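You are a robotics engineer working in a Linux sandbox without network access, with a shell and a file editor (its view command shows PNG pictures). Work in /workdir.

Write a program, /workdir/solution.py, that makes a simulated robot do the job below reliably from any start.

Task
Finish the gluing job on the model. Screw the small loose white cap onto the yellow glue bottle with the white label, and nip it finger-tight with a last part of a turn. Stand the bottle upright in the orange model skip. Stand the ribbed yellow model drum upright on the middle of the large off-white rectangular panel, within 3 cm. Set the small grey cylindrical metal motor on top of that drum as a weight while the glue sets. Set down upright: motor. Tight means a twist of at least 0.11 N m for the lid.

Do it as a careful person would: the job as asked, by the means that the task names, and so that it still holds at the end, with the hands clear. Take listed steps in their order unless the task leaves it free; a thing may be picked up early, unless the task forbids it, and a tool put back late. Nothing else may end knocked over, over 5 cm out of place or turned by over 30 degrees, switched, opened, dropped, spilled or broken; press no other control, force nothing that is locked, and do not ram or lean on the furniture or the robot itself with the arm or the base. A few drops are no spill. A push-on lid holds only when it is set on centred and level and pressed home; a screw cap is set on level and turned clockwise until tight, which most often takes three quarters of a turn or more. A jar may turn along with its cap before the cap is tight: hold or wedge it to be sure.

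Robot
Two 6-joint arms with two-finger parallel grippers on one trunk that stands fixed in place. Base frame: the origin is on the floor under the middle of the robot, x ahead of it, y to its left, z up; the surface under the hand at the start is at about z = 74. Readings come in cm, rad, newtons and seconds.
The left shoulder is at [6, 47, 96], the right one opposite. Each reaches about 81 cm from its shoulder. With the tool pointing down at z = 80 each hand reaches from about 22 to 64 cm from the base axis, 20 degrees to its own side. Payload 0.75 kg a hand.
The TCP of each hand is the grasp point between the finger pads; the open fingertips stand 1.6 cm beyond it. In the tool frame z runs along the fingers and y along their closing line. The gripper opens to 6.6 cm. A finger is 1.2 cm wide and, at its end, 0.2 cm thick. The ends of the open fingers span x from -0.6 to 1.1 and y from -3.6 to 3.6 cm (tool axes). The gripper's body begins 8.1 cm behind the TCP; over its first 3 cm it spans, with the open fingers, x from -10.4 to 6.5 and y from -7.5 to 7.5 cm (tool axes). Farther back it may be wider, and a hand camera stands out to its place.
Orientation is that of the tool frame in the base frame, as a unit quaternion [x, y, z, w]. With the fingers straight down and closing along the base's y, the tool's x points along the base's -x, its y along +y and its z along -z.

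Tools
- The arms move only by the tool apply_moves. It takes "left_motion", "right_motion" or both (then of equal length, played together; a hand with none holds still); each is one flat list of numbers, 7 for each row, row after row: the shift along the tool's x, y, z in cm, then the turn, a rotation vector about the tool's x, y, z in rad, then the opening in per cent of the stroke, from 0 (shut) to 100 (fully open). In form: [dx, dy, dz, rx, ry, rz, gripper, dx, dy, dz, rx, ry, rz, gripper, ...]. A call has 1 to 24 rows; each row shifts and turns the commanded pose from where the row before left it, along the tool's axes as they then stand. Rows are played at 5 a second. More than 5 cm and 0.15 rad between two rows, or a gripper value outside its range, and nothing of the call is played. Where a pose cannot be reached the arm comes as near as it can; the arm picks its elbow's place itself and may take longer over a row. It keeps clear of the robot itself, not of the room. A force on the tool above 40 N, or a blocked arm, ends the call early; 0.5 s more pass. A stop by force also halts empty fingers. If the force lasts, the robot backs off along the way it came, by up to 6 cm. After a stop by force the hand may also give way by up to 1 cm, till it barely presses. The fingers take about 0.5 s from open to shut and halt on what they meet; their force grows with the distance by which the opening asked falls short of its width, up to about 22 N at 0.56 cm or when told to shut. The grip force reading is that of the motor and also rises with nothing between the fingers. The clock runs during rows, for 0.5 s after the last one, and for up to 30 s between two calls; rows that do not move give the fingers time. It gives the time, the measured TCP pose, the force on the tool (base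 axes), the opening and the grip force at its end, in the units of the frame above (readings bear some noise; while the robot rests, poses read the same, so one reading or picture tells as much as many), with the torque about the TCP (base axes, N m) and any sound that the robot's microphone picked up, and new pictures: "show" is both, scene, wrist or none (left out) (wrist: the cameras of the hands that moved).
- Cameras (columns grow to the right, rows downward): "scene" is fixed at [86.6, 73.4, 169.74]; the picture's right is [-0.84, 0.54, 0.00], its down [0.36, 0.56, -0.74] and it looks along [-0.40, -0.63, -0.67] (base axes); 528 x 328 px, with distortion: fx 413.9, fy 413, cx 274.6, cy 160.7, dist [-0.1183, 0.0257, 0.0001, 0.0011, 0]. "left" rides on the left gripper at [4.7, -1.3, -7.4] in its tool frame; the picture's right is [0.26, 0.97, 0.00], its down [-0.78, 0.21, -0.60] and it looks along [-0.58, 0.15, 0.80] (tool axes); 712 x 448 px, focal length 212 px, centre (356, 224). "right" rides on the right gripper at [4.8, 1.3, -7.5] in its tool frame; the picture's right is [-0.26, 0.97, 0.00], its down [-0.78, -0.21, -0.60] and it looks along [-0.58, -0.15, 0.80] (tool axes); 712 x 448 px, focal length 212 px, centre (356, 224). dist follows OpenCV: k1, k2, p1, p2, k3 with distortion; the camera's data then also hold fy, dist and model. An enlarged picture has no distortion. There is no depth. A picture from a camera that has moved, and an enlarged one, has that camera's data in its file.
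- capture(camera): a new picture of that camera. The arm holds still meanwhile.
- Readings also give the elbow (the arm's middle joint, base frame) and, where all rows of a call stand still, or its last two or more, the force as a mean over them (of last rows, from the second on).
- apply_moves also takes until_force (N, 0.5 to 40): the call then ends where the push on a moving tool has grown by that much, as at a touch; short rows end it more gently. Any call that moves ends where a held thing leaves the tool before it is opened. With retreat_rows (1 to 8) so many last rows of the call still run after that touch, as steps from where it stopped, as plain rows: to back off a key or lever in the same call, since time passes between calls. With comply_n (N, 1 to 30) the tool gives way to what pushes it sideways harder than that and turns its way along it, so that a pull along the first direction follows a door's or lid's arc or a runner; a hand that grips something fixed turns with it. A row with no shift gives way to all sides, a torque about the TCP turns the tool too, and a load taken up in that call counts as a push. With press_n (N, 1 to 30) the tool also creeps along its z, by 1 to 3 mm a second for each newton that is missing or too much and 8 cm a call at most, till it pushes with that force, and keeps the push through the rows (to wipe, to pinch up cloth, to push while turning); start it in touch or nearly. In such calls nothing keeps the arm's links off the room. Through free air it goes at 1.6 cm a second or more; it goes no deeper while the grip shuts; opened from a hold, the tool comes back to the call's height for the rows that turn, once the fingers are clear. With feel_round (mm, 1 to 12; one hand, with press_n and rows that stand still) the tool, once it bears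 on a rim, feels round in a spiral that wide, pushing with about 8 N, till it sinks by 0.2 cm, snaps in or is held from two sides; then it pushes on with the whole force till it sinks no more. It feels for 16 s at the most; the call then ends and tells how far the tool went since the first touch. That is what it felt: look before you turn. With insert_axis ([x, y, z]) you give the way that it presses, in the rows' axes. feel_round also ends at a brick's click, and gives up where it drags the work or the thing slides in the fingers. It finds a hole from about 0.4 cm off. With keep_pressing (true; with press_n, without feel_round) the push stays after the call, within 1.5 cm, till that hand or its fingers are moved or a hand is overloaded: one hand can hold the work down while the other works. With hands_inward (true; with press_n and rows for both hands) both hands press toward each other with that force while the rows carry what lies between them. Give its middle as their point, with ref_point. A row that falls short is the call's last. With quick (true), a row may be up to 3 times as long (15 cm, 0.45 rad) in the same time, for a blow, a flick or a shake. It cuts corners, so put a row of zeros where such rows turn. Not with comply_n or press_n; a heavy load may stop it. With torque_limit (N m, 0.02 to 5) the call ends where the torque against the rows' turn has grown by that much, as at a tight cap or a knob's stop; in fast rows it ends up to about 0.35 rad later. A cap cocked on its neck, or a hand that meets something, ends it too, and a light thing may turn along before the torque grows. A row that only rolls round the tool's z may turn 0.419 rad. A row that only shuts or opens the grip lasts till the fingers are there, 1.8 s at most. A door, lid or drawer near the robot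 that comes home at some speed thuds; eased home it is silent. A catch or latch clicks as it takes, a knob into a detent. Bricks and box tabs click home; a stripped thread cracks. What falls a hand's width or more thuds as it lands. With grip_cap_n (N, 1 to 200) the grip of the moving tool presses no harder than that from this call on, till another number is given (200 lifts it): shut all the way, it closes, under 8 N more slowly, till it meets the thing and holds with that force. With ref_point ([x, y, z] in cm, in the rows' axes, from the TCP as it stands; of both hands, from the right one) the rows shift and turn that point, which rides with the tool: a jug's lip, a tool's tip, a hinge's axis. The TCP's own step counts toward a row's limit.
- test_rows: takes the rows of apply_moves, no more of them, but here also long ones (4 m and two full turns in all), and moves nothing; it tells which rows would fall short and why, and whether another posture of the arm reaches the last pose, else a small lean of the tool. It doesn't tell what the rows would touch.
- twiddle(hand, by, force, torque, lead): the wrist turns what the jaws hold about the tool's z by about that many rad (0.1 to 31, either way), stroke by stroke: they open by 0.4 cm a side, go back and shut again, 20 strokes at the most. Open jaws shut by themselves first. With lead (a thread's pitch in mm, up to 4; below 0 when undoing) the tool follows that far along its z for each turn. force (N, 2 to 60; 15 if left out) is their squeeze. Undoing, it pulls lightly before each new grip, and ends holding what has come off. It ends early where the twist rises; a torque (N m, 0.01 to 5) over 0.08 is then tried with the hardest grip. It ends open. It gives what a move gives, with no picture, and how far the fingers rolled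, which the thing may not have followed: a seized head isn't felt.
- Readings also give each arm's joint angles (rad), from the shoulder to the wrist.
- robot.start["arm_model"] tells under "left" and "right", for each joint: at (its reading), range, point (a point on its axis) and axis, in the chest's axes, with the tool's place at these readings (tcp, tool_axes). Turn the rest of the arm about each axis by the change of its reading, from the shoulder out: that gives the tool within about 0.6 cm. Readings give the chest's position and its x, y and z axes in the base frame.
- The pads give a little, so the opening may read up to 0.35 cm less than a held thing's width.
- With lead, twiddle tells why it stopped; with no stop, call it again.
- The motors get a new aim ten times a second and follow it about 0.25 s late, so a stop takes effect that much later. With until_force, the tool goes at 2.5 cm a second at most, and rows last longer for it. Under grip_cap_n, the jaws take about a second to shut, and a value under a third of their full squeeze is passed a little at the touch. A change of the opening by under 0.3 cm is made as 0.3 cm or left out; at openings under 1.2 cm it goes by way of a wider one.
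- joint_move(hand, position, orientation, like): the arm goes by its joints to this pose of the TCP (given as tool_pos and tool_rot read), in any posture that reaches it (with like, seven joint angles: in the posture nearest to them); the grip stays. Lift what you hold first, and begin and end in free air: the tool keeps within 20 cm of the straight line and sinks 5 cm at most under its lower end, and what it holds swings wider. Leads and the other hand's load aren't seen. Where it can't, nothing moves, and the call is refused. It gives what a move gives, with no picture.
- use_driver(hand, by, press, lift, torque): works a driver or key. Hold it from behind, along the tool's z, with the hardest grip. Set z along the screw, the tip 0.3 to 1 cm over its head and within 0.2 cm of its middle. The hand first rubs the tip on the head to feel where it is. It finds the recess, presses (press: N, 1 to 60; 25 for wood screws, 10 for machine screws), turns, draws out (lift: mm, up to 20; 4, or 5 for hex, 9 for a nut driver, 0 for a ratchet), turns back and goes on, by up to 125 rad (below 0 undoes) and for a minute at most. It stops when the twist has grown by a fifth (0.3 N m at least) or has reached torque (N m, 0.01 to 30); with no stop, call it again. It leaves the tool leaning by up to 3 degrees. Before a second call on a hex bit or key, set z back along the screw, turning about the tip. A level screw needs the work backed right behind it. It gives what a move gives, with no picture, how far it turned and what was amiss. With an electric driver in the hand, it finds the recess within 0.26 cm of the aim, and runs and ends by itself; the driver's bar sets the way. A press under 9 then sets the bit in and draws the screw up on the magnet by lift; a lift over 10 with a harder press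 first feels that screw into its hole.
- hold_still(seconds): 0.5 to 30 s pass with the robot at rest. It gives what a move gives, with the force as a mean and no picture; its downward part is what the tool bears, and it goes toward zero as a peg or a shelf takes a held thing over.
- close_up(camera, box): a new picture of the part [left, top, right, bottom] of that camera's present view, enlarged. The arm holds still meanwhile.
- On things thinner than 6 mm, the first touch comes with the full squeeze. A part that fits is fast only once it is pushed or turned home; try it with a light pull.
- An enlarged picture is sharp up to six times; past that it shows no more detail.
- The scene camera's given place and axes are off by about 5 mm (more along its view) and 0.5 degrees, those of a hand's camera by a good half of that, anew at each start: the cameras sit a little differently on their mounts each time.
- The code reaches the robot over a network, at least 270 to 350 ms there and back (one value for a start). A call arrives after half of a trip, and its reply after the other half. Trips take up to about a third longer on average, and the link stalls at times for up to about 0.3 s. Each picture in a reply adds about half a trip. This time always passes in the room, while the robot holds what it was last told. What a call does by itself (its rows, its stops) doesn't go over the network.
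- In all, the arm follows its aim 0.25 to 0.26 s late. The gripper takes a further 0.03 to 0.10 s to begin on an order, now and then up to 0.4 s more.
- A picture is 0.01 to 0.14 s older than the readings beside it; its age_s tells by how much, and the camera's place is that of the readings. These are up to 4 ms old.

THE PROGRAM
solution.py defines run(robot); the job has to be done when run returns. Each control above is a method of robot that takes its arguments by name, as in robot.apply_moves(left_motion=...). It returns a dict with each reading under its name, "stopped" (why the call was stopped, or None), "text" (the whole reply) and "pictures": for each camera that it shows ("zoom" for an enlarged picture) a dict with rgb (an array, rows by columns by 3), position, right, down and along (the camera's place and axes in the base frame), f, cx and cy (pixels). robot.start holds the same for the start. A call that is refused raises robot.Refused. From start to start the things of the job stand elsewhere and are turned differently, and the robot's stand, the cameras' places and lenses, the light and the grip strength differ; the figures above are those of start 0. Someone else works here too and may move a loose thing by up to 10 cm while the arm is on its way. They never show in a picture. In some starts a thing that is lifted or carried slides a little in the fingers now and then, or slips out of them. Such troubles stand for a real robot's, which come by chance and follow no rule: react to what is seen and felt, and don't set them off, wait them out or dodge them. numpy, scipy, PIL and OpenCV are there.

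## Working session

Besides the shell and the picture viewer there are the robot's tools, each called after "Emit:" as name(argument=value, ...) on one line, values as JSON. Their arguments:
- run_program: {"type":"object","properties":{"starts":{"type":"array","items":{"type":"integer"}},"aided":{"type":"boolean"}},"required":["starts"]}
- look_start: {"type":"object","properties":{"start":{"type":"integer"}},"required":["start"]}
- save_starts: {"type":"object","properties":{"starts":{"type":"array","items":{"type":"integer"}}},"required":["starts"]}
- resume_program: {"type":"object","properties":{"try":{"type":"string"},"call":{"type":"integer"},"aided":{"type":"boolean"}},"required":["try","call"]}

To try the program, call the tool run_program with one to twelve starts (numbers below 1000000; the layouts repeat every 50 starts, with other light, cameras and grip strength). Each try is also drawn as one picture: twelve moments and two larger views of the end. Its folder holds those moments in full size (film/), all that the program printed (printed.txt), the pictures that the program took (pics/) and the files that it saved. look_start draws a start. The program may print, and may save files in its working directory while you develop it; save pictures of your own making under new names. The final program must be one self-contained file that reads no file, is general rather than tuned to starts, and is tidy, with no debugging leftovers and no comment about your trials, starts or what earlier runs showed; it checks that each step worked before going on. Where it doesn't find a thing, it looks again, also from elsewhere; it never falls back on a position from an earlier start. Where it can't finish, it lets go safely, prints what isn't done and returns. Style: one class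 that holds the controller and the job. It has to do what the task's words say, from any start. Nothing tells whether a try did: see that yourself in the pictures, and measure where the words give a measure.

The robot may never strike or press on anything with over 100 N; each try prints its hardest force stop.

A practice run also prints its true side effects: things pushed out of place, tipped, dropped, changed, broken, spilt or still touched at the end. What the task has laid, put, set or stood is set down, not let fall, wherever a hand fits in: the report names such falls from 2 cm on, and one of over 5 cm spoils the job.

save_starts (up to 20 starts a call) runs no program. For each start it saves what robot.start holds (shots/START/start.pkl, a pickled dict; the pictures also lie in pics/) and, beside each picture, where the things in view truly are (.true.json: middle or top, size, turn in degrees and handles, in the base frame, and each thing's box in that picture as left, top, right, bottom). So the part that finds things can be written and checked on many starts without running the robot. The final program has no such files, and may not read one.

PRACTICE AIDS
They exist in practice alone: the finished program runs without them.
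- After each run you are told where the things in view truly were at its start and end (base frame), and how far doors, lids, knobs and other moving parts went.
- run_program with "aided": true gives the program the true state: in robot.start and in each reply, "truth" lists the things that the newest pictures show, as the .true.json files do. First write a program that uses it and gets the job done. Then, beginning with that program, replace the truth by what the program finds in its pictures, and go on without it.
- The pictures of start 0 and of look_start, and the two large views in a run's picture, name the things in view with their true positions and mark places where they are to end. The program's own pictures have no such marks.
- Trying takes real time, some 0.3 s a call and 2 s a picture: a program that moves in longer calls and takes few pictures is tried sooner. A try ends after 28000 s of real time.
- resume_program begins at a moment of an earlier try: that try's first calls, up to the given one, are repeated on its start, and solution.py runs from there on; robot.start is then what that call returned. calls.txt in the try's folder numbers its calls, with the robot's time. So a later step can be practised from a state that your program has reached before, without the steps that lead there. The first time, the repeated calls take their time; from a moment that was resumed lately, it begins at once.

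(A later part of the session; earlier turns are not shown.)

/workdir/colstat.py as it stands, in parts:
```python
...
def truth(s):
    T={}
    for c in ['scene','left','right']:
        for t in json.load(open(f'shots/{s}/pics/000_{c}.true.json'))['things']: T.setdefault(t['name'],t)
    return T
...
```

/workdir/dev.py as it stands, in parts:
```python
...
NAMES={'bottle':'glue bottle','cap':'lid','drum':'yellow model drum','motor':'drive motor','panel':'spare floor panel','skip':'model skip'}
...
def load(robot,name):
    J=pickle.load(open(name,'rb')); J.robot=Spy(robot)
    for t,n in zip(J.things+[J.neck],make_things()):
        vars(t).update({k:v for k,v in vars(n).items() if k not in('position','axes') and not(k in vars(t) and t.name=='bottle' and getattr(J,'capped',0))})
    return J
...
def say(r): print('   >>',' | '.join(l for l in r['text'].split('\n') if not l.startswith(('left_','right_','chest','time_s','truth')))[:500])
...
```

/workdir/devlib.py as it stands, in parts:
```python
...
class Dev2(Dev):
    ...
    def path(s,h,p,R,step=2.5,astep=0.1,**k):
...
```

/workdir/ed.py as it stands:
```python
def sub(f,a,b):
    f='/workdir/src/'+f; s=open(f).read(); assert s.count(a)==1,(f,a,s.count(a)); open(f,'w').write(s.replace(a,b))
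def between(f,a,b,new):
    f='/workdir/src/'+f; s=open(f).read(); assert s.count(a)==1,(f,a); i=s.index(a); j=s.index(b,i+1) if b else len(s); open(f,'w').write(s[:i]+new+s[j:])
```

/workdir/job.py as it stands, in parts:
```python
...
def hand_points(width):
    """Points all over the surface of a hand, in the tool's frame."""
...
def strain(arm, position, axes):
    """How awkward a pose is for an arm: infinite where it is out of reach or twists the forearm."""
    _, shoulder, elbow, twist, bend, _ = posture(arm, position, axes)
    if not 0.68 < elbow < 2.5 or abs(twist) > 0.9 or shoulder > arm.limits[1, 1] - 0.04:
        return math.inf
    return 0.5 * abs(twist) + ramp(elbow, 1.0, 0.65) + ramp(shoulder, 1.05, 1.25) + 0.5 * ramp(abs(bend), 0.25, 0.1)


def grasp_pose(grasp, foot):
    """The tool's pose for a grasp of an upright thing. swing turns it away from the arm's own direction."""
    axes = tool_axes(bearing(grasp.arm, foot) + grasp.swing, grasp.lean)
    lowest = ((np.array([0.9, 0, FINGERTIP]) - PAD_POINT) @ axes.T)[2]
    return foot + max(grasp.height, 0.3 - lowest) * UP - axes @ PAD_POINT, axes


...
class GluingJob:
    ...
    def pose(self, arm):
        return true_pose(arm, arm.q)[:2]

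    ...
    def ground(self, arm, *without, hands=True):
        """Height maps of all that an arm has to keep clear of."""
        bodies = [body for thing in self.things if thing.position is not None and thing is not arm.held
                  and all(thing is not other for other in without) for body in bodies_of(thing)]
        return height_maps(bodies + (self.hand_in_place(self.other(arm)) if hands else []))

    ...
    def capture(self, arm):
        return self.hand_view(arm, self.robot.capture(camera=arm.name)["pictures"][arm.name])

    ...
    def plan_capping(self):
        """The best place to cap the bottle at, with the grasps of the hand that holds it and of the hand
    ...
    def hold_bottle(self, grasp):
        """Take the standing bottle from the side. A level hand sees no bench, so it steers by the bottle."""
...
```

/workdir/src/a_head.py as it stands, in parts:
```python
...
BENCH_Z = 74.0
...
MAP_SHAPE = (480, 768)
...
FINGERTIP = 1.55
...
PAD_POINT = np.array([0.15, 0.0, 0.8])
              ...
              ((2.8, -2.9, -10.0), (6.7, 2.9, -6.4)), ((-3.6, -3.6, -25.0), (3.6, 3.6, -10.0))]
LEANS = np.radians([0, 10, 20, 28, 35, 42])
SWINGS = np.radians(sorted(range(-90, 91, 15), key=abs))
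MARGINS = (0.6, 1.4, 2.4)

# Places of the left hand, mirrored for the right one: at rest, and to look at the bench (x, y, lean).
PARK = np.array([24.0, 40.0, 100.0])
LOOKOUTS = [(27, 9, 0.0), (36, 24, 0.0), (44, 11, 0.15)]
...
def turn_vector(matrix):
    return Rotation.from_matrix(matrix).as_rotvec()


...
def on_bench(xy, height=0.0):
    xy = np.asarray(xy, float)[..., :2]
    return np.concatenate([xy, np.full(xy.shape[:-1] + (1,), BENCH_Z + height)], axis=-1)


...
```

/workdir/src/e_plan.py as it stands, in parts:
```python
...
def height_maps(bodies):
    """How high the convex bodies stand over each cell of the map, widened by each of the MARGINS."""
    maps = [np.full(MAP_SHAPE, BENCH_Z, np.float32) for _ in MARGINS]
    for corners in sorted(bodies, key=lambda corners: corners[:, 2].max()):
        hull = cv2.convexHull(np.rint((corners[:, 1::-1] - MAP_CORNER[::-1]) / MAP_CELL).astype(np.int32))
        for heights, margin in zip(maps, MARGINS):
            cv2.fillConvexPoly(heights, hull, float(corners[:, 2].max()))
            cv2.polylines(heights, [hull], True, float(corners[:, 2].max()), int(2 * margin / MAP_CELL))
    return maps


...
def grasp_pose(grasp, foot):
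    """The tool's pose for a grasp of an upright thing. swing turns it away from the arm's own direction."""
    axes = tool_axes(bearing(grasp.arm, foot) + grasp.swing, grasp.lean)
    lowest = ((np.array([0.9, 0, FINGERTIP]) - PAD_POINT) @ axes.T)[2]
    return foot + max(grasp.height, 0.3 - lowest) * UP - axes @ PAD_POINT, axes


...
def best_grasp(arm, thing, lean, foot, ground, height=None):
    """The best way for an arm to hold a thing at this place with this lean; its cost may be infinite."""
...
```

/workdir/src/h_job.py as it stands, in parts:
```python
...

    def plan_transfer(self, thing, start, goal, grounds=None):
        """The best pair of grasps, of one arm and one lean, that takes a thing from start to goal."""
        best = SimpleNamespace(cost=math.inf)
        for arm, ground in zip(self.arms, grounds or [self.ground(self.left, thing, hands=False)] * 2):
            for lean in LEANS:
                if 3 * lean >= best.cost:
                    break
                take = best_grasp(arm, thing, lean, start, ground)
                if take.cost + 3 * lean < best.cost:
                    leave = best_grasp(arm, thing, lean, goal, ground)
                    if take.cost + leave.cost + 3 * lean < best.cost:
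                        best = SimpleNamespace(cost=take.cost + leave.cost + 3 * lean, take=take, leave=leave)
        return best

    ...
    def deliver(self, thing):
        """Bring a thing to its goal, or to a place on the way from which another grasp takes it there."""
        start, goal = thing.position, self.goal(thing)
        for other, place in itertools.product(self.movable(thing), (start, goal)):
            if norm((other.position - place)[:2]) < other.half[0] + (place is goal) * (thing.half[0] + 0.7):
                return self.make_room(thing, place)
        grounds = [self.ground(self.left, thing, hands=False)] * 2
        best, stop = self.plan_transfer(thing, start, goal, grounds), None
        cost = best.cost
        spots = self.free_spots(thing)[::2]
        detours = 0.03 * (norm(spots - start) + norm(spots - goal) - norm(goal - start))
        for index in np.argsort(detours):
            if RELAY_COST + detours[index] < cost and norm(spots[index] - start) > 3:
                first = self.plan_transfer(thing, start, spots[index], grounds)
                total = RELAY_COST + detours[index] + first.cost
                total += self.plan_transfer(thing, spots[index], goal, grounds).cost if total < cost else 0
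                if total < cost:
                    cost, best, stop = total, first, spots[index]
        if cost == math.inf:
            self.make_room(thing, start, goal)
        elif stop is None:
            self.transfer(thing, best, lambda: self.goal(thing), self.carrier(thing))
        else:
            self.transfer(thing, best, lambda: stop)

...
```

```bash
cd /workdir && grep -n -A22 'hold_bottle  *call' runs/033_start21/log.txt | head -60; grep -n -A16 'hold_bottle  *call' runs/033_start24/log.txt | head -40; sed -n 68,76p runs/033_start21/calls.txt | cut -c1-400; grep -n -B30 -A5 'panel has been moved' runs/033_start19/log.txt | head -80
```

```text
49:== hold_bottle  call 66 t 118.4
50-  look 14 call 69 left [23.93  7.12 90.18] shift [-0.14  0.07  0.08] 0.1deg
51-    seen bottle [26.15  1.92 74.  ] d [-0.02 -0.02] true [26.5, 1.9, 78.9]
52-!! hold_bottle @73: the left arm stopped: out of reach
53-Traceback (most recent call last):
54-  File "/workdir/dev.py", line 100, in g
55-    try: r=f(self,*a,**k)
56-           ~^^^^^^^^^^^^^
57-  File "/workdir/job.py", line 1287, in hold_bottle
58-    self.settle(arm, position + lift * UP, axes, 0.4)
59-    ~~~~~~~~~~~^^^^^^^^^^^^^^^^^^^^^^^^^^^^^^^^^^^^^^
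60-  File "/workdir/job.py", line 817, in settle
61-    self.move(arm, (position, axes), step=1.5)
62-    ~~~~~~~~~^^^^^^^^^^^^^^^^^^^^^^^^^^^^^^^^^
63-  File "/workdir/job.py", line 809, in move
64-    self.follow(arm, path, touch)
65-    ~~~~~~~~~~~^^^^^^^^^^^^^^^^^^
66-  File "/workdir/job.py", line 776, in follow
67-    raise Setback(f"the {arm.name} arm stopped: {stopped}")
68-job.Setback: the left arm stopped: out of reach
69-Setback: the left arm stopped: out of reach
70-saved J073.pkl at call 73
71-== take_stock  call 73 t 132.3
--
80:== hold_bottle  call 97 t 171.2
81-  look 21 call 99 left [23.54  7.75 87.55] shift [-0.22 -0.1  -0.05] 0.2deg
82-    seen bottle [26.14  1.93 74.  ] d [-0.01 -0.  ] true [26.5, 1.9, 78.9]
83-!! hold_bottle @104: the left arm stopped: out of reach
84-Traceback (most recent call last):
85-  File "/workdir/dev.py", line 100, in g
86-    try: r=f(self,*a,**k)
87-           ~^^^^^^^^^^^^^
88-  File "/workdir/job.py", line 1287, in hold_bottle
89-    self.settle(arm, position + lift * UP, axes, 0.4)
90-    ~~~~~~~~~~~^^^^^^^^^^^^^^^^^^^^^^^^^^^^^^^^^^^^^^
91-  File "/workdir/job.py", line 817, in settle
92-    self.move(arm, (position, axes), step=1.5)
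93-    ~~~~~~~~~^^^^^^^^^^^^^^^^^^^^^^^^^^^^^^^^^
94-  File "/workdir/job.py", line 809, in move
95-    self.follow(arm, path, touch)
96-    ~~~~~~~~~~~^^^^^^^^^^^^^^^^^^
97-  File "/workdir/job.py", line 776, in follow
98-    raise Setback(f"the {arm.name} arm stopped: {stopped}")
99-job.Setback: the left arm stopped: out of reach
100-Setback: the left arm stopped: out of reach
101-saved J104.pkl at call 104
102-== take_stock  call 104 t 188.4
--
111:== hold_bottle  call 128 t 227.6
112-  look 28 call 130 left [23.83  7.3  87.82] shift [-0.14  0.01 -0.09] 0.1deg
113-    seen bottle [26.12  1.93 74.  ] d [-0.03 -0.01] true [26.5, 1.9, 78.9]
114-!! hold_bottle @134: the left arm stopped: out of reach
115-Traceback (most recent call last):
116-  File "/workdir/dev.py", line 100, in g
117-    try: r=f(self,*a,**k)
118-           ~^^^^^^^^^^^^^
119-  File "/workdir/job.py", line 1287, in hold_bottle
120-    self.settle(arm, position + lift * UP, axes, 0.4)
121-    ~~~~~~~~~~~^^^^^^^^^^^^^^^^^^^^^^^^^^^^^^^^^^^^^^
122-  File "/workdir/job.py", line 817, in settle
49:== hold_bottle  call 64 t 117.3
50-  look 14 call 66 left [25.85  3.5  88.25] shift [-0.13 -0.24 -0.03] 0.2deg
51-    seen bottle [28.07 -1.84 74.  ] d [-0.02 -0.06] true [28.1, -1.5, 78.9]
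52-    neck call 71 [28.11 -1.85 73.99] d [ 0.04 -0.01 -0.01] score 0.94 cam [23.26  5.36 79.82]
53-!! hold_bottle @72: the left arm stopped: out of reach
54-Traceback (most recent call last):
55-  File "/workdir/dev.py", line 100, in g
56-    try: r=f(self,*a,**k)
57-           ~^^^^^^^^^^^^^
58-  File "/workdir/job.py", line 1287, in hold_bottle
59-    self.settle(arm, position + lift * UP, axes, 0.4)
60-    ~~~~~~~~~~~^^^^^^^^^^^^^^^^^^^^^^^^^^^^^^^^^^^^^^
61-  File "/workdir/job.py", line 817, in settle
62-    self.move(arm, (position, axes), step=1.5)
63-    ~~~~~~~~~^^^^^^^^^^^^^^^^^^^^^^^^^^^^^^^^^
64-  File "/workdir/job.py", line 809, in move
65-    self.follow(arm, path, touch)
--
81:== hold_bottle  call 96 t 168.9
82-  look 22 call 98 left [25.54  3.59 88.02] shift [-0.11 -0.03 -0.1 ] 0.3deg
83-    seen bottle [28.08 -1.84 74.  ] d [-0.01 -0.01] true [28.1, -1.5, 78.9]
84-    neck call 103 [28.14 -1.88 74.03] d [ 0.05 -0.05  0.03] score 0.94 cam [23.25  5.27 79.83]
85-!! hold_bottle @104: the left arm stopped: out of reach
86-Traceback (most recent call last):
87-  File "/workdir/dev.py", line 100, in g
88-    try: r=f(self,*a,**k)
89-           ~^^^^^^^^^^^^^
90-  File "/workdir/job.py", line 1287, in hold_bottle
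91-    self.settle(arm, position + lift * UP, axes, 0.4)
92-    ~~~~~~~~~~~^^^^^^^^^^^^^^^^^^^^^^^^^^^^^^^^^^^^^^
93-  File "/workdir/job.py", line 817, in settle
94-    self.move(arm, (position, axes), step=1.5)
95-    ~~~~~~~~~^^^^^^^^^^^^^^^^^^^^^^^^^^^^^^^^^
96-  File "/workdir/job.py", line 809, in move
97-    self.follow(arm, path, touch)
--
113:== hold_bottle  call 128 t 225.2
114-  look 30 call 130 left [25.45  3.75 87.92] shift [-0.15  0.09 -0.15] 0.3deg
115-    seen bottle [28.08 -1.84 74.  ] d [-0.01 -0.02] true [28.1, -1.5, 78.9]
116-    neck call 135 [28.11 -1.87 73.97] d [ 0.04 -0.03 -0.03] score 0.96 cam [23.18  5.43 79.76]
68 124.1 s apply_moves
69 124.5 s capture
70 126.1 s apply_moves
71 127.7 s joint_move
72 130.5 s apply_moves
73 132.3 s apply_moves
74 133.6 s apply_moves
75 136.4 s apply_moves
76 138.1 s joint_move
54-  look 15 call 73 right [39.42 10.47 87.44] shift [-0.04  0.11 -0.01] 0.2deg
55-    seen bottle [42.31 15.9  74.  ] d [ 0.01 -0.  ] true [42.0, 15.8, 78.9]
56-    neck call 78 [42.23 15.99 73.97] d [-0.08  0.1  -0.03] score 0.87 cam [38.73  7.86 80.2 ]
57-    neck call 80 [42.23 15.97 73.98] d [ 0.   -0.02  0.01] score 0.91 cam [38.7   7.83 77.79]
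58-== pick_up cap  call 83 t 147.9
59-      truth 84 spare floor panel [39.1, 28.6, 74.4] > [37.9, 30.5, 74.4] tilt 0
60-      truth 85 spare floor panel [37.9, 30.5, 74.4] > [35.1, 35.2, 74.4] tilt 0
61-  look 18 call 86 left [52.25 23.79 80.03] shift [-0.01  0.02  0.04] 0.0deg
62-    seen cap [52.21 23.77 74.  ] d [0.01 0.  ] true [51.9, 23.6, 74.8]
63-  look 19 call 88 left [52.2  23.89 76.52] shift [-0.06  0.01 -0.08] 0.0deg
64-    seen cap [52.21 23.8  74.  ] d [-0.    0.02] true [51.9, 23.6, 74.8]
65-      truth 91 lid [51.9, 23.6, 74.8] > [52.2, 23.5, 76.8] tilt 0
66-  look 20 call 92 left [52.67 23.49 77.85] shift [ 0.   -0.03  0.03] 0.1deg
67-    load cap [0.25 0.01 1.79] d [-0.05  0.01 -0.04] tilt [ 0.07 -0.43] z 76.06 true [76.0, 77.7] 0 score 0.96 w 2.07 all [0.98, 0.96]
68-== carry   bottle call 92 t 161.0
69-      truth 93 lid [52.2, 23.4, 76.8] > [48.8, 20.9, 79.1] tilt 0
70-  look 21 call 94 left [49.3  21.13 80.19] shift [-0.    0.05  0.04] 0.2deg
71-    load cap [0.25 0.01 1.8 ] d [0. 0. 0.] tilt [ 0.21 -0.27] z 78.39 true [78.4, 80.0] 0 score 0.96 w 2.07 all [0.98, 0.96]
72-      truth 95 lid [48.8, 20.9, 79.2] > [45.4, 18.5, 86.0] tilt 0
73-  look 22 call 96 left [45.84 18.83 87.02] shift [ 0.05  0.02 -0.02] 0.1deg
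74-    load cap [0.25 0.02 1.8 ] d [0. 0. 0.] tilt [ 0.15 -0.03] z 85.22 true [85.2, 86.8] 0 score 0.96 w 2.07 all [0.96, 0.96]
75-      truth 97 lid [45.4, 18.5, 86.0] > [42.0, 15.9, 89.4] tilt 1
76-  look 23 call 98 left [42.28 16.16 90.51] shift [-0.03  0.02  0.08] 0.1deg
77-    load cap [0.24 0.02 1.81] d [-0.01  0.01  0.01] tilt [-0.36 -0.28] z 88.70 true [88.6, 90.2] 1 score 0.96 w 2.07 all [0.96, 0.96]
78-    seen bottle [42.24 15.87 74.  ] d [-0.07 -0.03] true [42.0, 15.8, 78.9]
79-== set_cap_on  call 98 t 173.6
80-      truth 99 lid [42.0, 15.8, 89.4] > [41.9, 15.7, 84.6] tilt 0
81-  look 24 call 100 left [42.13 16.02 85.71] shift [-0.05 -0.   -0.03] 0.2deg
82-    load cap [0.23 0.03 1.83] d [-0.01  0.01  0.01] tilt [0.17 0.02] z 83.88 true [83.8, 85.4] 0 score 0.87 w 2.07 all [0.87, 0.87]
83-    seen panel [35.02 35.3  74.  ] d [-4.33  6.67] true [35.1, 35.2, 74.4]
84:!! set_cap_on @100: the panel has been moved
85-Traceback (most recent call last):
86-  File "/workdir/dev.py", line 100, in g
87-    try: r=f(self,*a,**k)
88-           ~^^^^^^^^^^^^^
89-  File "/workdir/job.py", line 1315, in set_cap_on
90-    self.watch(arm, self.bottle)
91-    ~~~~~~~~~~^^^^^^^^^^^^^^^^^^
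92-  File "/workdir/dev.py", line 66, in watch
93-    try: m=w0(self,arm,*needed)
94-           ~~^^^^^^^^^^^^^^^^^^
95-  File "/workdir/job.py", line 1029, in watch
96-    raise Setback(f"the {thing.name} has been moved")
97:job.Setback: the panel has been moved
98:Setback: the panel has been moved
99-saved J100.pkl at call 100
100-== take_stock  call 100 t 177.7
101-== put_aside left call 101 t 180.6
102-== carry   call 101 t 180.6
103-      truth 102 lid [41.9, 15.7, 84.6] > [45.2, 18.5, 85.7] tilt 0
```

```bash
cd /workdir && ls runs/033_start21/*.pkl runs/033_start24/*.pkl | head -30; cat > solution.py <<'EOF'
import sys; sys.path.insert(0,'/workdir')
from dev import *
def run(robot):
    import glob
    J=load(robot,sorted(glob.glob('/workdir/runs/033_start21/J0[0-6]*.pkl'))[-1]); R=J.robot
    am=R.r.apply_moves
    plan=J.plan_capping(); print(plan.hold.arm.name,plan.hold.swing,plan.cost,plan.site)
    try: J.hold_bottle(plan.hold)
    except Setback as e: print(e); say(R.last); print(R.last['left_joint angles'],R.last['left_elbow'],J.left.limits)
    arm=plan.hold.arm; p,a=J.pose(arm); print(p,p-20*a[:,2],grasp_pose(plan.hold,plan.site)[0])
    d=(grasp_pose(plan.hold,plan.site)[0]-p)@a/4
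    print(R.r.test_rows(left_motion=[*map(float,d),0,0,0,90]*4)['text'])
    cv2.imwrite('s.png',R.r.capture(camera='scene')['pictures']['scene']['rgb'][...,::-1])
EOF
```

```text
runs/033_start21/J022.pkl
runs/033_start21/J046.pkl
runs/033_start21/J066.pkl
runs/033_start21/J073.pkl
runs/033_start21/J097.pkl
runs/033_start21/J104.pkl
runs/033_start21/J128.pkl
runs/033_start21/J134.pkl
runs/033_start21/J158.pkl
runs/033_start21/last073.pkl
runs/033_start21/last104.pkl
runs/033_start21/last134.pkl
runs/033_start21/last165.pkl
runs/033_start24/J022.pkl
runs/033_start24/J040.pkl
runs/033_start24/J062.pkl
runs/033_start24/J072.pkl
runs/033_start24/J096.pkl
runs/033_start24/J104.pkl
runs/033_start24/J128.pkl
runs/033_start24/J136.pkl
runs/033_start24/J160.pkl
runs/033_start24/last072.pkl
runs/033_start24/last104.pkl
runs/033_start24/last136.pkl
runs/033_start24/last168.pkl
```

Emit:
resume_program(try="033_start21", call=66, aided=true)

```text
start 21: the program ran to its end; ended at 133 s after 9 calls; force stops 0; side effects: none; picture: runs/034_start21/film.png
truly, at the start (base frame, cm): glue bottle middle [38.6, 6.2, 78.9], turned -170.0 degrees; model skip middle [45.5, -16.3, 76.3], turned 99.0 degrees; yellow model drum middle [26.2, -23.5, 77.1], turned -172.0 degrees; spare floor panel middle [32.5, 20.1, 74.4], turned -11.0 degrees; drive motor middle [27.8, -9.4, 76.8], turned -41.0 degrees; lid middle [44.0, 2.0, 74.8], turned -90.0 degrees; stray screw middle [46.4, 34.3, 74.2], turned -111.0 degrees; paint brush middle [61.4, 9.1, 74.5], turned 5.0 degrees; stray screw middle [49.1, -38.1, 74.2], turned 20.0 degrees; paint stirrer middle [64.1, 13.4, 74.4], turned -10.0 degrees; yellow duster middle [62.3, -4.4, 74.0], its own corners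 [[52.3, 6.0, 74.1], [51.7, -13.8, 74.1], [71.6, -14.4, 74.2], [72.2, 5.3, 74.1]], 100% lying open; model timber middle [61.0, -27.5, 74.7], turned -104.0 degrees; cup of nuts middle [65.5, -18.5, 77.0], turned -90.0 degrees; model timber middle [58.5, -33.8, 74.7], turned -85.0 degrees
truly, at the end (base frame, cm): glue bottle middle [26.5, 1.9, 78.9], turned 175.0 degrees; model skip middle [45.5, -16.3, 76.3], turned 99.0 degrees; yellow model drum middle [26.2, -23.5, 77.1], turned -172.0 degrees; spare floor panel middle [32.5, 20.1, 74.4], turned -11.0 degrees; drive motor middle [27.8, -9.4, 76.8], turned -41.0 degrees; lid middle [38.1, -1.9, 74.8], turned -97.0 degrees; stray screw middle [48.0, 15.5, 74.2], turned -35.0 degrees; near cab door middle [22.5, -74.5, 89.9], turned to 0.0 degrees (shut 0.0, open 80.0); spare wheel middle [52.0, -44.5, 75.1], turned -90.0 degrees; paint brush middle [61.4, 9.1, 74.5], turned 5.0 degrees; yellow duster middle [62.3, -4.4, 74.0], its own corners [[52.3, 6.0, 74.1], [51.7, -13.8, 74.1], [71.6, -14.4, 74.2], [72.2, 5.3, 74.1]], 100% lying open; far cab door middle [39.9, -74.5, 89.9], turned to 0.0 degrees (shut 0.0, open 80.0); green battery middle [53.0, -55.0, 75.0], turned -86.0 degrees; paint stirrer middle [64.1, 13.4, 74.4], turned -10.0 degrees; truck front wheels middle [31.2, -76.5, 78.3], turned to -0.0 degrees (shut 0.0, open 360.0); model timber middle [58.5, -33.8, 74.7], turned -85.0 degrees
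truly, parts that move: near cab door turns from 0 (shut) to 80 (open) degrees: 0 at the start, 0 to 0 on the way, 0 at the end; far cab door turns from 0 (shut) to 80 (open) degrees: 0 at the start, 0 to 0 on the way, 0 at the end; truck front wheels turns from 0 (shut) to 360 (open) degrees: -0 at the start, -0 to -0 on the way, -0 at the end
left 0.0 0.37527593872256365 [26.18  1.94 74.  ]
the left arm stopped: out of reach
   >> left hand out of reach, approached as far as the arm can: row 4 (row 4: the arm would meet the robot's body; short by 0.4 cm and 0.0 rad) | left joints allow a turn about the tool's z of: [0.0, -0.698]
[1.124, 0.628, 0.0, 2.279, -0.028, -1.119, 0.058] [15.71, 26.71, 116.81] [[-3.01  3.01]
 [-1.78  1.18]
 [ 0.07  3.07]
 [-3.01  3.01]
 [-1.79  2.16]
 [-3.01  3.01]]
[25.75  2.69 83.67] [17.69 20.58 87.54] [25.87  2.63 80.3 ]
left hand would fall short: row 1, 2, 3, 4 (row 1: the arm would meet the robot's body; short by 0.8 cm and 0.0 rad; no clear posture reaches the last pose from here; it does with the tool turned by [-0.07, 0.087, -0.506] rad about the base axes)
```

View /workdir/runs/034_start21/s.png

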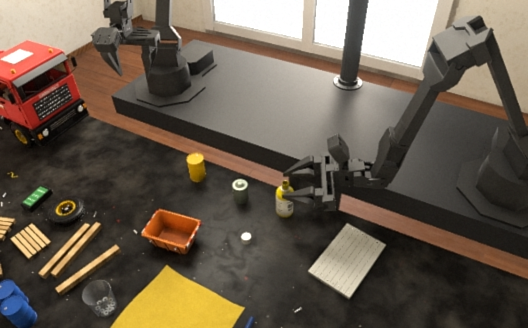

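```bash
cd /workdir && cat > solution.py <<'EOF'
import sys; sys.path.insert(0,'/workdir')
from dev import *
def run(robot):
    J=GluingJob(robot); arm=J.left; rng=np.random.default_rng(0); out=[]
    p0,a0=J.pose(arm)
    def test(p,a):
        hi=p+[6,0,14]
        rows=[*((hi-p0)@a0),*turn_vector(a0.T@a),100,*((p-hi)@a),0,0,0,100]
        t=robot.test_rows(left_motion=[float(v) for v in rows])['text']
        return t
    for i in range(70):
        lean=np.radians([79,79,79,60,42,20,0,-30][i%8]); y=rng.uniform(-10,40); sw=rng.choice([-.5,0,0,.5]); h=rng.choice([6,6,9]) if lean>1 else rng.choice([1,3.6,6])
        lo,hi=10,40; 
        for k in range(7):
            x=(lo+hi)/2; g=SimpleNamespace(arm=arm,lean=lean,swing=sw,height=h); p,a=grasp_pose(g,on_bench([x,y]))
            t=test(p,a)
            if 'no clear posture' in t or "body" in t: lo=x; tt=t
            else: hi=x
        p,a=grasp_pose(g,on_bench([hi,y])); out.append((lean,sw,h,hi,y,p,a,tt))
    pickle.dump(out,open('probe.pkl','wb'))
EOF
```

```text
(no output)
```

Emit:
run_program(starts=[21], aided=true)

```text
start 21: the program ran to its end; ended at 170 s after 490 calls; force stops 0; side effects: none; picture: runs/035_start21/film.png
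truly, at the start (base frame, cm): glue bottle middle [38.6, 6.2, 78.9], turned -170.0 degrees; model skip middle [45.5, -16.3, 76.3], turned 99.0 degrees; yellow model drum middle [26.2, -23.5, 77.1], turned -172.0 degrees; spare floor panel middle [32.5, 20.1, 74.4], turned -11.0 degrees; drive motor middle [27.8, -9.4, 76.8], turned -41.0 degrees; lid middle [44.0, 2.0, 74.8], turned -90.0 degrees; stray screw middle [46.4, 34.3, 74.2], turned -111.0 degrees; paint brush middle [61.4, 9.1, 74.5], turned 5.0 degrees; stray screw middle [49.1, -38.1, 74.2], turned 20.0 degrees; paint stirrer middle [64.1, 13.4, 74.4], turned -10.0 degrees; yellow duster middle [62.3, -4.4, 74.0], its own corners [[52.3, 6.0, 74.1], [51.7, -13.8, 74.1], [71.6, -14.4, 74.2], [72.2, 5.3, 74.1]], 100% lying open; model timber middle [61.0, -27.5, 74.7], turned -104.0 degrees; cup of nuts middle [65.5, -18.5, 77.0], turned -90.0 degrees; model timber middle [58.5, -33.8, 74.7], turned -85.0 degrees
truly, at the end (base frame, cm): glue bottle middle [38.6, 6.2, 78.9], turned -170.0 degrees; model skip middle [45.5, -16.3, 76.3], turned 99.0 degrees; yellow model drum middle [26.2, -23.5, 77.1], turned -172.0 degrees; spare floor panel middle [32.5, 20.1, 74.4], turned -11.0 degrees; drive motor middle [27.8, -9.4, 76.8], turned -41.0 degrees; lid middle [44.0, 2.0, 74.8], turned -90.0 degrees; stray screw middle [46.4, 34.3, 74.2], turned -111.0 degrees; paint brush middle [61.4, 9.1, 74.5], turned 5.0 degrees; stray screw middle [49.1, -38.1, 74.2], turned 20.0 degrees; paint stirrer middle [64.1, 13.4, 74.4], turned -10.0 degrees; yellow duster middle [62.3, -4.4, 74.0], its own corners [[52.3, 6.0, 74.1], [51.7, -13.8, 74.1], [71.6, -14.4, 74.2], [72.2, 5.3, 74.1]], 100% lying open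; model timber middle [61.0, -27.5, 74.7], turned -104.0 degrees; cup of nuts middle [65.5, -18.5, 77.0], turned -90.0 degrees; model timber middle [58.5, -33.8, 74.7], turned -85.0 degrees
```

```bash
cd /workdir && python3 - <<'EOF'
from dev import *
out=pickle.load(open('runs/035_start21/probe.pkl','rb'))
J=pickle.load(open('runs/033_start21/J022.pkl','rb')); arm=J.left; arm.error[:]=0
for lean,sw,h,x,y,p,a,t in sorted(out,key=lambda o:(o[0],o[2],o[1])):
    w=p-20*a[:,2]; pts=p+hand_points(6.6)@a.T; low=pts[pts[:,2]<88]
    print('l%3d sw%4.1f h%3.1f site %.1f %5.1f'%(np.degrees(lean),sw,h,x,y),'wrist',w,'minx<88 %.1f'%(low[:,0].min() if len(low) else -1),'strain %.1f'%strain(arm,p,a), 'body' if 'body' in t else t[30:90])
EOF
```

```text
l-29 sw-0.5 h1.0 site 22.9  34.4 wrist [27.29 24.84 92.94] minx<88 16.3 strain 0.1 body
l-29 sw 0.0 h1.0 site 22.2  20.7 wrist [27.71 11.76 92.94] minx<88 16.2 strain 0.0 body
l-29 sw 0.5 h1.0 site 19.8  26.5 wrist [29.2  21.65 92.94] minx<88 16.7 strain 0.1 body
l-29 sw-0.5 h3.6 site 22.2  37.4 wrist [27.59 28.41 95.54] minx<88 16.2 strain 0.1 body
l-29 sw 0.0 h3.6 site 22.0  24.4 wrist [28.03 15.83 95.54] minx<88 16.3 strain 0.0 body
l-29 sw 0.0 h3.6 site 22.7   1.4 wrist [26.27 -8.53 95.54] minx<88 15.8 strain inf w 1, 2 (row 1: joint 5 at its end (1 is at the shoulder); sh
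l-29 sw 0.0 h3.6 site 40.0  -5.5 wrist [ 45.73 -14.3   95.54] minx<88 34.2 strain inf w 1, 2 (row 1: the arm is stretched; short by 15.2 cm and 0.
l-29 sw 0.5 h6.0 site 18.9  39.1 wrist [29.42 38.53 97.94] minx<88 17.7 strain 0.1 body
l  0 sw 0.0 h1.0 site 23.4  32.9 wrist [23.48 32.78 95.85] minx<88 16.2 strain inf body
l  0 sw 0.0 h1.0 site 24.1   2.9 wrist [24.12  2.8  95.85] minx<88 15.7 strain 0.0 body
l  0 sw 0.5 h1.0 site 23.1  10.2 wrist [23.25 10.14 95.85] minx<88 16.1 strain 0.0 body
l  0 sw 0.5 h3.6 site 22.2  24.3 wrist [22.32 24.21 98.4 ] minx<88 15.0 strain 0.0 body
l  0 sw-0.5 h6.0 site 22.7  -9.3 wrist [ 22.62  -9.41 100.8 ] minx<88 14.3 strain inf w 1, 2 (row 1: the arm would meet the other arm; short by 5.
l  0 sw 0.0 h6.0 site 22.7   9.6 wrist [ 22.72   9.44 100.8 ] minx<88 14.3 strain 0.0 body
l  0 sw 0.0 h6.0 site 22.7  21.0 wrist [ 22.74  20.88 100.8 ] minx<88 14.5 strain 0.0 body
l  0 sw 0.5 h6.0 site 22.0  -8.0 wrist [ 22.06  -8.08 100.8 ] minx<88 14.3 strain 0.5 w 1, 2 (row 1: the arm would meet the other arm; short by 3.
l 20 sw 0.0 h1.0 site 25.7  30.8 wrist [20.32 35.22 94.86] minx<88 15.6 strain inf w 2 (row 2: the arm can't take that pose from this posture; 
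l 20 sw 0.5 h1.0 site 25.7   1.5 wrist [20.2   5.82 94.86] minx<88 15.7 strain 0.2 body
l 20 sw-0.5 h3.6 site 23.4  15.0 wrist [23.38 21.97 97.2 ] minx<88 15.6 strain 0.3 body
l 20 sw-0.5 h3.6 site 25.0  38.3 wrist [20.82 43.89 97.2 ] minx<88 14.8 strain inf body
l 20 sw 0.0 h3.6 site 25.0  19.7 wrist [21.01 25.44 97.2 ] minx<88 14.8 strain 0.3 body
l 20 sw 0.0 h3.6 site 25.5  38.0 wrist [19.14 40.89 97.2 ] minx<88 15.3 strain inf w 2 (row 2: the arm can't take that pose from this posture; 
l 20 sw-0.5 h6.0 site 22.2  12.1 wrist [22.64 19.1  99.6 ] minx<88 14.5 strain 0.2 body
l 20 sw 0.0 h6.0 site 23.4  36.4 wrist [17.41 40.01 99.6 ] minx<88 13.4 strain inf body
l 20 sw 0.5 h6.0 site 21.7  39.9 wrist [14.76 39.34 99.6 ] minx<88 11.7 strain inf body
l 42 sw 0.0 h1.0 site 28.5  18.6 wrist [19.94 29.4  90.92] minx<88 16.1 strain inf w 2 (row 2: joint 6 at its end (1 is at the shoulder); short
l 42 sw-0.5 h3.6 site 22.9   7.2 wrist [24.24 20.96 93.16] minx<88 15.4 strain inf body
l 42 sw 0.0 h3.6 site 25.7   3.3 wrist [20.02 15.89 93.16] minx<88 14.6 strain 0.1 body
l 42 sw 0.5 h3.6 site 28.0  20.8 wrist [15.18 25.78 93.16] minx<88 14.5 strain inf body
l 42 sw 0.5 h3.6 site 28.3  30.9 wrist [14.58 32.63 93.16] minx<88 14.8 strain inf body
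l 42 sw-0.5 h6.0 site 22.0  -4.3 wrist [24.67  9.28 95.56] minx<88 15.0 strain inf body
l 42 sw 0.0 h6.0 site 25.9  17.2 wrist [18.26 28.66 95.56] minx<88 14.0 strain inf w 2 (row 2: joint 4, 6 at its end (1 is at the shoulder); sh
l 42 sw 0.0 h6.0 site 25.7  12.0 wrist [18.92 24.05 95.56] minx<88 14.1 strain 0.0 w 2 (row 2: joint 4, 6 at its end (1 is at the shoulder); sh
l 42 sw 0.5 h6.0 site 27.6  12.5 wrist [15.54 19.27 95.56] minx<88 15.3 strain inf body
l 59 sw 0.0 h6.0 site 28.5  23.5 wrist [16.09 36.47 90.53] minx<88 12.2 strain inf w 1 (row 1: the arm can't take that pose from this posture; 
l 59 sw 0.0 h6.0 site 34.1  36.7 wrist [17.29 42.86 90.53] minx<88 14.4 strain inf w 1, 2 (row 1: the arm can't take that pose from this postur
l 59 sw 0.0 h6.0 site 27.8   6.8 wrist [19.25 22.57 90.53] minx<88 15.2 strain 0.0 w 1, 2 (row 1: the arm can't take that pose from this postur
l 59 sw 0.0 h6.0 site 32.0  32.1 wrist [16.47 40.99 90.53] minx<88 13.1 strain inf w 1, 2 (row 1: the arm can't take that pose from this postur
l 59 sw 0.0 h6.0 site 27.6   4.4 wrist [19.46 20.42 90.53] minx<88 15.4 strain 0.0 w 1, 2 (row 1: the arm can't take that pose from this postur
l 59 sw-0.5 h9.0 site 23.6  30.1 wrist [18.19 47.2  93.53] minx<88 12.8 strain inf w 2 (row 2: joint 6 at its end (1 is at the shoulder); short
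l 59 sw 0.5 h9.0 site 28.5  20.3 wrist [11.79 26.81 93.53] minx<88 12.8 strain inf body
l 59 sw 0.5 h9.0 site 28.5  21.5 wrist [11.65 27.57 93.53] minx<88 12.8 strain inf body
l 59 sw 0.5 h9.0 site 28.8  25.6 wrist [11.39 30.09 93.53] minx<88 12.9 strain inf body
l 79 sw-0.5 h6.0 site 22.9  -8.0 wrist [26.97 12.03 84.12] minx<88 16.6 strain 0.4 body
l 79 sw-0.5 h6.0 site 30.6  33.2 wrist [19.81 50.44 84.12] minx<88 13.8 strain inf w 2 (row 2: joint 6 at its end (1 is at the shoulder); short
l 79 sw-0.5 h6.0 site 22.9  -8.6 wrist [27.04 11.38 84.12] minx<88 16.6 strain 0.4 body
l 79 sw-0.5 h6.0 site 31.1  33.8 wrist [19.79 50.79 84.12] minx<88 13.7 strain inf w 2 (row 2: joint 6 at its end (1 is at the shoulder); short
l 79 sw-0.5 h6.0 site 28.3  27.9 wrist [21.05 46.96 84.12] minx<88 15.7 strain inf w 2 (row 2: joint 6 at its end (1 is at the shoulder); short
l 79 sw-0.5 h6.0 site 28.8  30.5 wrist [20.   48.9  84.12] minx<88 14.4 strain inf w 2 (row 2: joint 6 at its end (1 is at the shoulder); short
l 79 sw 0.0 h6.0 site 35.8  21.8 wrist [20.2  35.   84.12] minx<88 13.6 strain inf w 1, 2 (row 1: the arm can't take that pose from this postur
l 79 sw 0.0 h6.0 site 30.4   5.0 wrist [20.15 22.62 84.12] minx<88 14.2 strain 0.0 w 1, 2 (row 1: the arm can't take that pose from this postur
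l 79 sw 0.0 h6.0 site 34.1  16.3 wrist [20.37 31.3  84.12] minx<88 13.9 strain inf w 1, 2 (row 1: joint 6 at its end (1 is at the shoulder); sh
l 79 sw 0.0 h6.0 site 38.1  29.4 wrist [20.25 39.16 84.12] minx<88 13.6 strain inf w 1, 2 (row 1: joint 6 at its end (1 is at the shoulder); sh
l 79 sw 0.0 h6.0 site 31.3   8.3 wrist [20.17 25.32 84.12] minx<88 14.1 strain 0.0 w 1, 2 (row 1: the arm can't take that pose from this postur
l 79 sw 0.0 h6.0 site 37.7  27.9 wrist [20.2  38.42 84.12] minx<88 13.5 strain inf w 1, 2 (row 1: joint 6 at its end (1 is at the shoulder); sh
l 79 sw 0.0 h6.0 site 33.2  14.0 wrist [20.23 29.73 84.12] minx<88 13.9 strain 0.0 w 1, 2 (row 1: joint 6 at its end (1 is at the shoulder); sh
l 79 sw 0.0 h6.0 site 37.2  26.0 wrist [20.28 37.36 84.12] minx<88 13.6 strain inf w 1, 2 (row 1: joint 6 at its end (1 is at the shoulder); sh
l 79 sw 0.0 h6.0 site 39.3  36.5 wrist [19.86 42.6  84.12] minx<88 13.4 strain inf w 1, 2 (row 1: joint 6 at its end (1 is at the shoulder); sh
l 79 sw 0.5 h6.0 site 36.2  -3.8 wrist [18.69  6.59 84.12] minx<88 12.0 strain 0.4 body
l 79 sw 0.5 h6.0 site 38.8  19.3 wrist [18.85 23.37 84.12] minx<88 12.6 strain 0.4 body
l 79 sw-0.5 h9.0 site 25.2  16.5 wrist [23.96 36.82 87.12] minx<88 16.7 strain inf w 2 (row 2: joint 6 at its end (1 is at the shoulder); short
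l 79 sw 0.0 h9.0 site 35.5  30.7 wrist [17.7  40.52 87.12] minx<88 11.1 strain inf w 1, 2 (row 1: joint 6 at its end (1 is at the shoulder); sh
l 79 sw 0.0 h9.0 site 25.9  -3.2 wrist [18.41 15.7  87.12] minx<88 13.0 strain 0.0 w 1, 2 (row 1: the arm can't take that pose from this postur
l 79 sw 0.0 h9.0 site 28.0  14.3 wrist [16.64 31.19 87.12] minx<88 10.5 strain inf w 1, 2 (row 1: the arm can't take that pose from this postur
l 79 sw 0.0 h9.0 site 25.7  -5.8 wrist [18.57 13.3  87.12] minx<88 13.2 strain 0.0 w 1, 2 (row 1: the arm can't take that pose from this postur
l 79 sw 0.0 h9.0 site 27.6  10.7 wrist [17.15 28.25 87.12] minx<88 11.2 strain inf w 1, 2 (row 1: the arm can't take that pose from this postur
l 79 sw 0.0 h9.0 site 25.9  -2.6 wrist [18.32 16.35 87.12] minx<88 12.9 strain 0.0 w 1, 2 (row 1: the arm can't take that pose from this postur
l 79 sw 0.0 h9.0 site 37.2  34.5 wrist [18.26 42.08 87.12] minx<88 11.7 strain inf w 1, 2 (row 1: joint 6 at its end (1 is at the shoulder); sh
l 79 sw 0.5 h9.0 site 31.3   4.9 wrist [13.72 15.22 87.12] minx<88 7.1 strain 0.4 body
l 79 sw 0.5 h9.0 site 30.6  -0.0 wrist [13.66 11.29 87.12] minx<88 7.0 strain 0.4 body
```

```bash
cd /workdir && cat t13.py; python3 - <<'EOF'
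from ed import *
sub('a_head.py','MARGINS = (0.6, 1.4, 2.4)\n','''MARGINS = (0.6, 1.4, 2.4)
# The robot keeps its hands out of this stretch round its own platform: how far it reaches ahead, and up.
PLATFORM_X, PLATFORM_Z = 17.0, 85.0
''')
sub('a_head.py','LEANS = np.radians([0, 10, 20, 28, 35, 42])','LEANS = np.radians([0, 10, -12, 20, -24, 28, 35, 42])')
sub('e_plan.py','''    """How high the convex bodies stand over each cell of the map, widened by each of the MARGINS."""
    maps = [np.full(MAP_SHAPE, BENCH_Z, np.float32) for _ in MARGINS]
    for corners in sorted(bodies, key=lambda corners: corners[:, 2].max()):''','''    """How high the platform and the convex bodies stand over each cell of the map, widened by each of the MARGINS."""
    maps = [np.full(MAP_SHAPE, BENCH_Z, np.float32) for _ in MARGINS]
    platform = np.array(list(itertools.product((0, PLATFORM_X), (-60, 60), (PLATFORM_Z,))))
    for corners in sorted([platform, *bodies], key=lambda corners: corners[:, 2].max()):''')
sub('e_plan.py','''    lowest = ((np.array([0.9, 0, FINGERTIP]) - PAD_POINT) @ axes.T)[2]
''','''    lowest = ((np.array([[-0.1, 0, FINGERTIP], [0.9, 0, FINGERTIP]]) - PAD_POINT) @ axes[2]).min()
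''')
sub('h_job.py','''                if 3 * lean >= best.cost:
                    break
                take = best_grasp(arm, thing, lean, start, ground)
                if take.cost + 3 * lean < best.cost:
                    leave = best_grasp(arm, thing, lean, goal, ground)
                    if take.cost + leave.cost + 3 * lean < best.cost:
                        best = SimpleNamespace(cost=take.cost + leave.cost + 3 * lean, take=take, leave=leave)
''','''                cost = 3 * abs(lean)
                if cost >= best.cost:
                    break
                take = best_grasp(arm, thing, lean, start, ground)
                if cost + take.cost < best.cost:
                    leave = best_grasp(arm, thing, lean, goal, ground)
                    if cost + take.cost + leave.cost < best.cost:
                        best = SimpleNamespace(cost=cost + take.cost + leave.cost, take=take, leave=leave)
''')
sub('h_job.py','''        for arm, ground in zip(self.arms, grounds or [self.ground(self.left, thing, hands=False)] * 2):
''','''        ground = ground or self.ground(self.left, thing, hands=False)
        for arm in self.arms:
''')
sub('h_job.py','def plan_transfer(self, thing, start, goal, grounds=None):','def plan_transfer(self, thing, start, goal, ground=None):')
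s=open('src/h_job.py').read()
s=s.replace('grounds = [self.ground(self.left, thing, hands=False)] * 2','ground = self.ground(self.left, thing, hands=False)').replace(', grounds)',', ground)')
open('src/h_job.py','w').write(s)
EOF
sh build.sh; python3 - <<'EOF'
from dev import *
import colstat
for n in NAMES.values():
    P=np.array([colstat.truth(s)[n]['centre'][:2] for s in range(40) if n in colstat.truth(s)]); print(n,P.min(0),P.max(0),np.sort(P[:,0])[:5])
EOF
```

```text
from offl import *
for s in range(int(sys.argv[1]),int(sys.argv[2])):
    try: J=world(s)
    except KeyError as e: print(s,'missing',e); continue
    t=time.time(); p=J.plan_capping()
    if p.cost==math.inf: print(s,'NO PLAN',J.bottle.position,J.cap.position); continue
    print(s,'%.1fs'%(time.time()-t),'cost %.1f'%p.cost,J.bottle.position[:2],'->',p.site[:2],p.hold.arm.name[0],'sw%d c%.1f'%(np.degrees(p.hold.swing),p.hold.cost),d(p.bottle_move),'| cap',J.cap.position[:2],'->',p.spot[:2],'sw%d c%.1f'%(np.degrees(p.take.swing),p.take.cost),d(p.cap_move))
glue bottle [ 30.6 -19.4] [52.9  6.2] [30.6 31.  35.8 36.5 37.6]
lid [44. -3.] [54.  7.] [44. 44. 44. 44. 44.]
yellow model drum [ 26.2 -31.5] [54.8  1.3] [26.2 26.7 27.  27.3 27.6]
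drive motor [ 23.8 -13.3] [49.5 13.8] [23.8 24.2 25.5 27.7 27.8]
spare floor panel [28.3 10.8] [50.  30.9] [28.3 29.2 29.9 32.  32.5]
model skip [ 45.5 -24.5] [ 63. -10.] [45.5 46.5 50.1 50.5 51.7]
```

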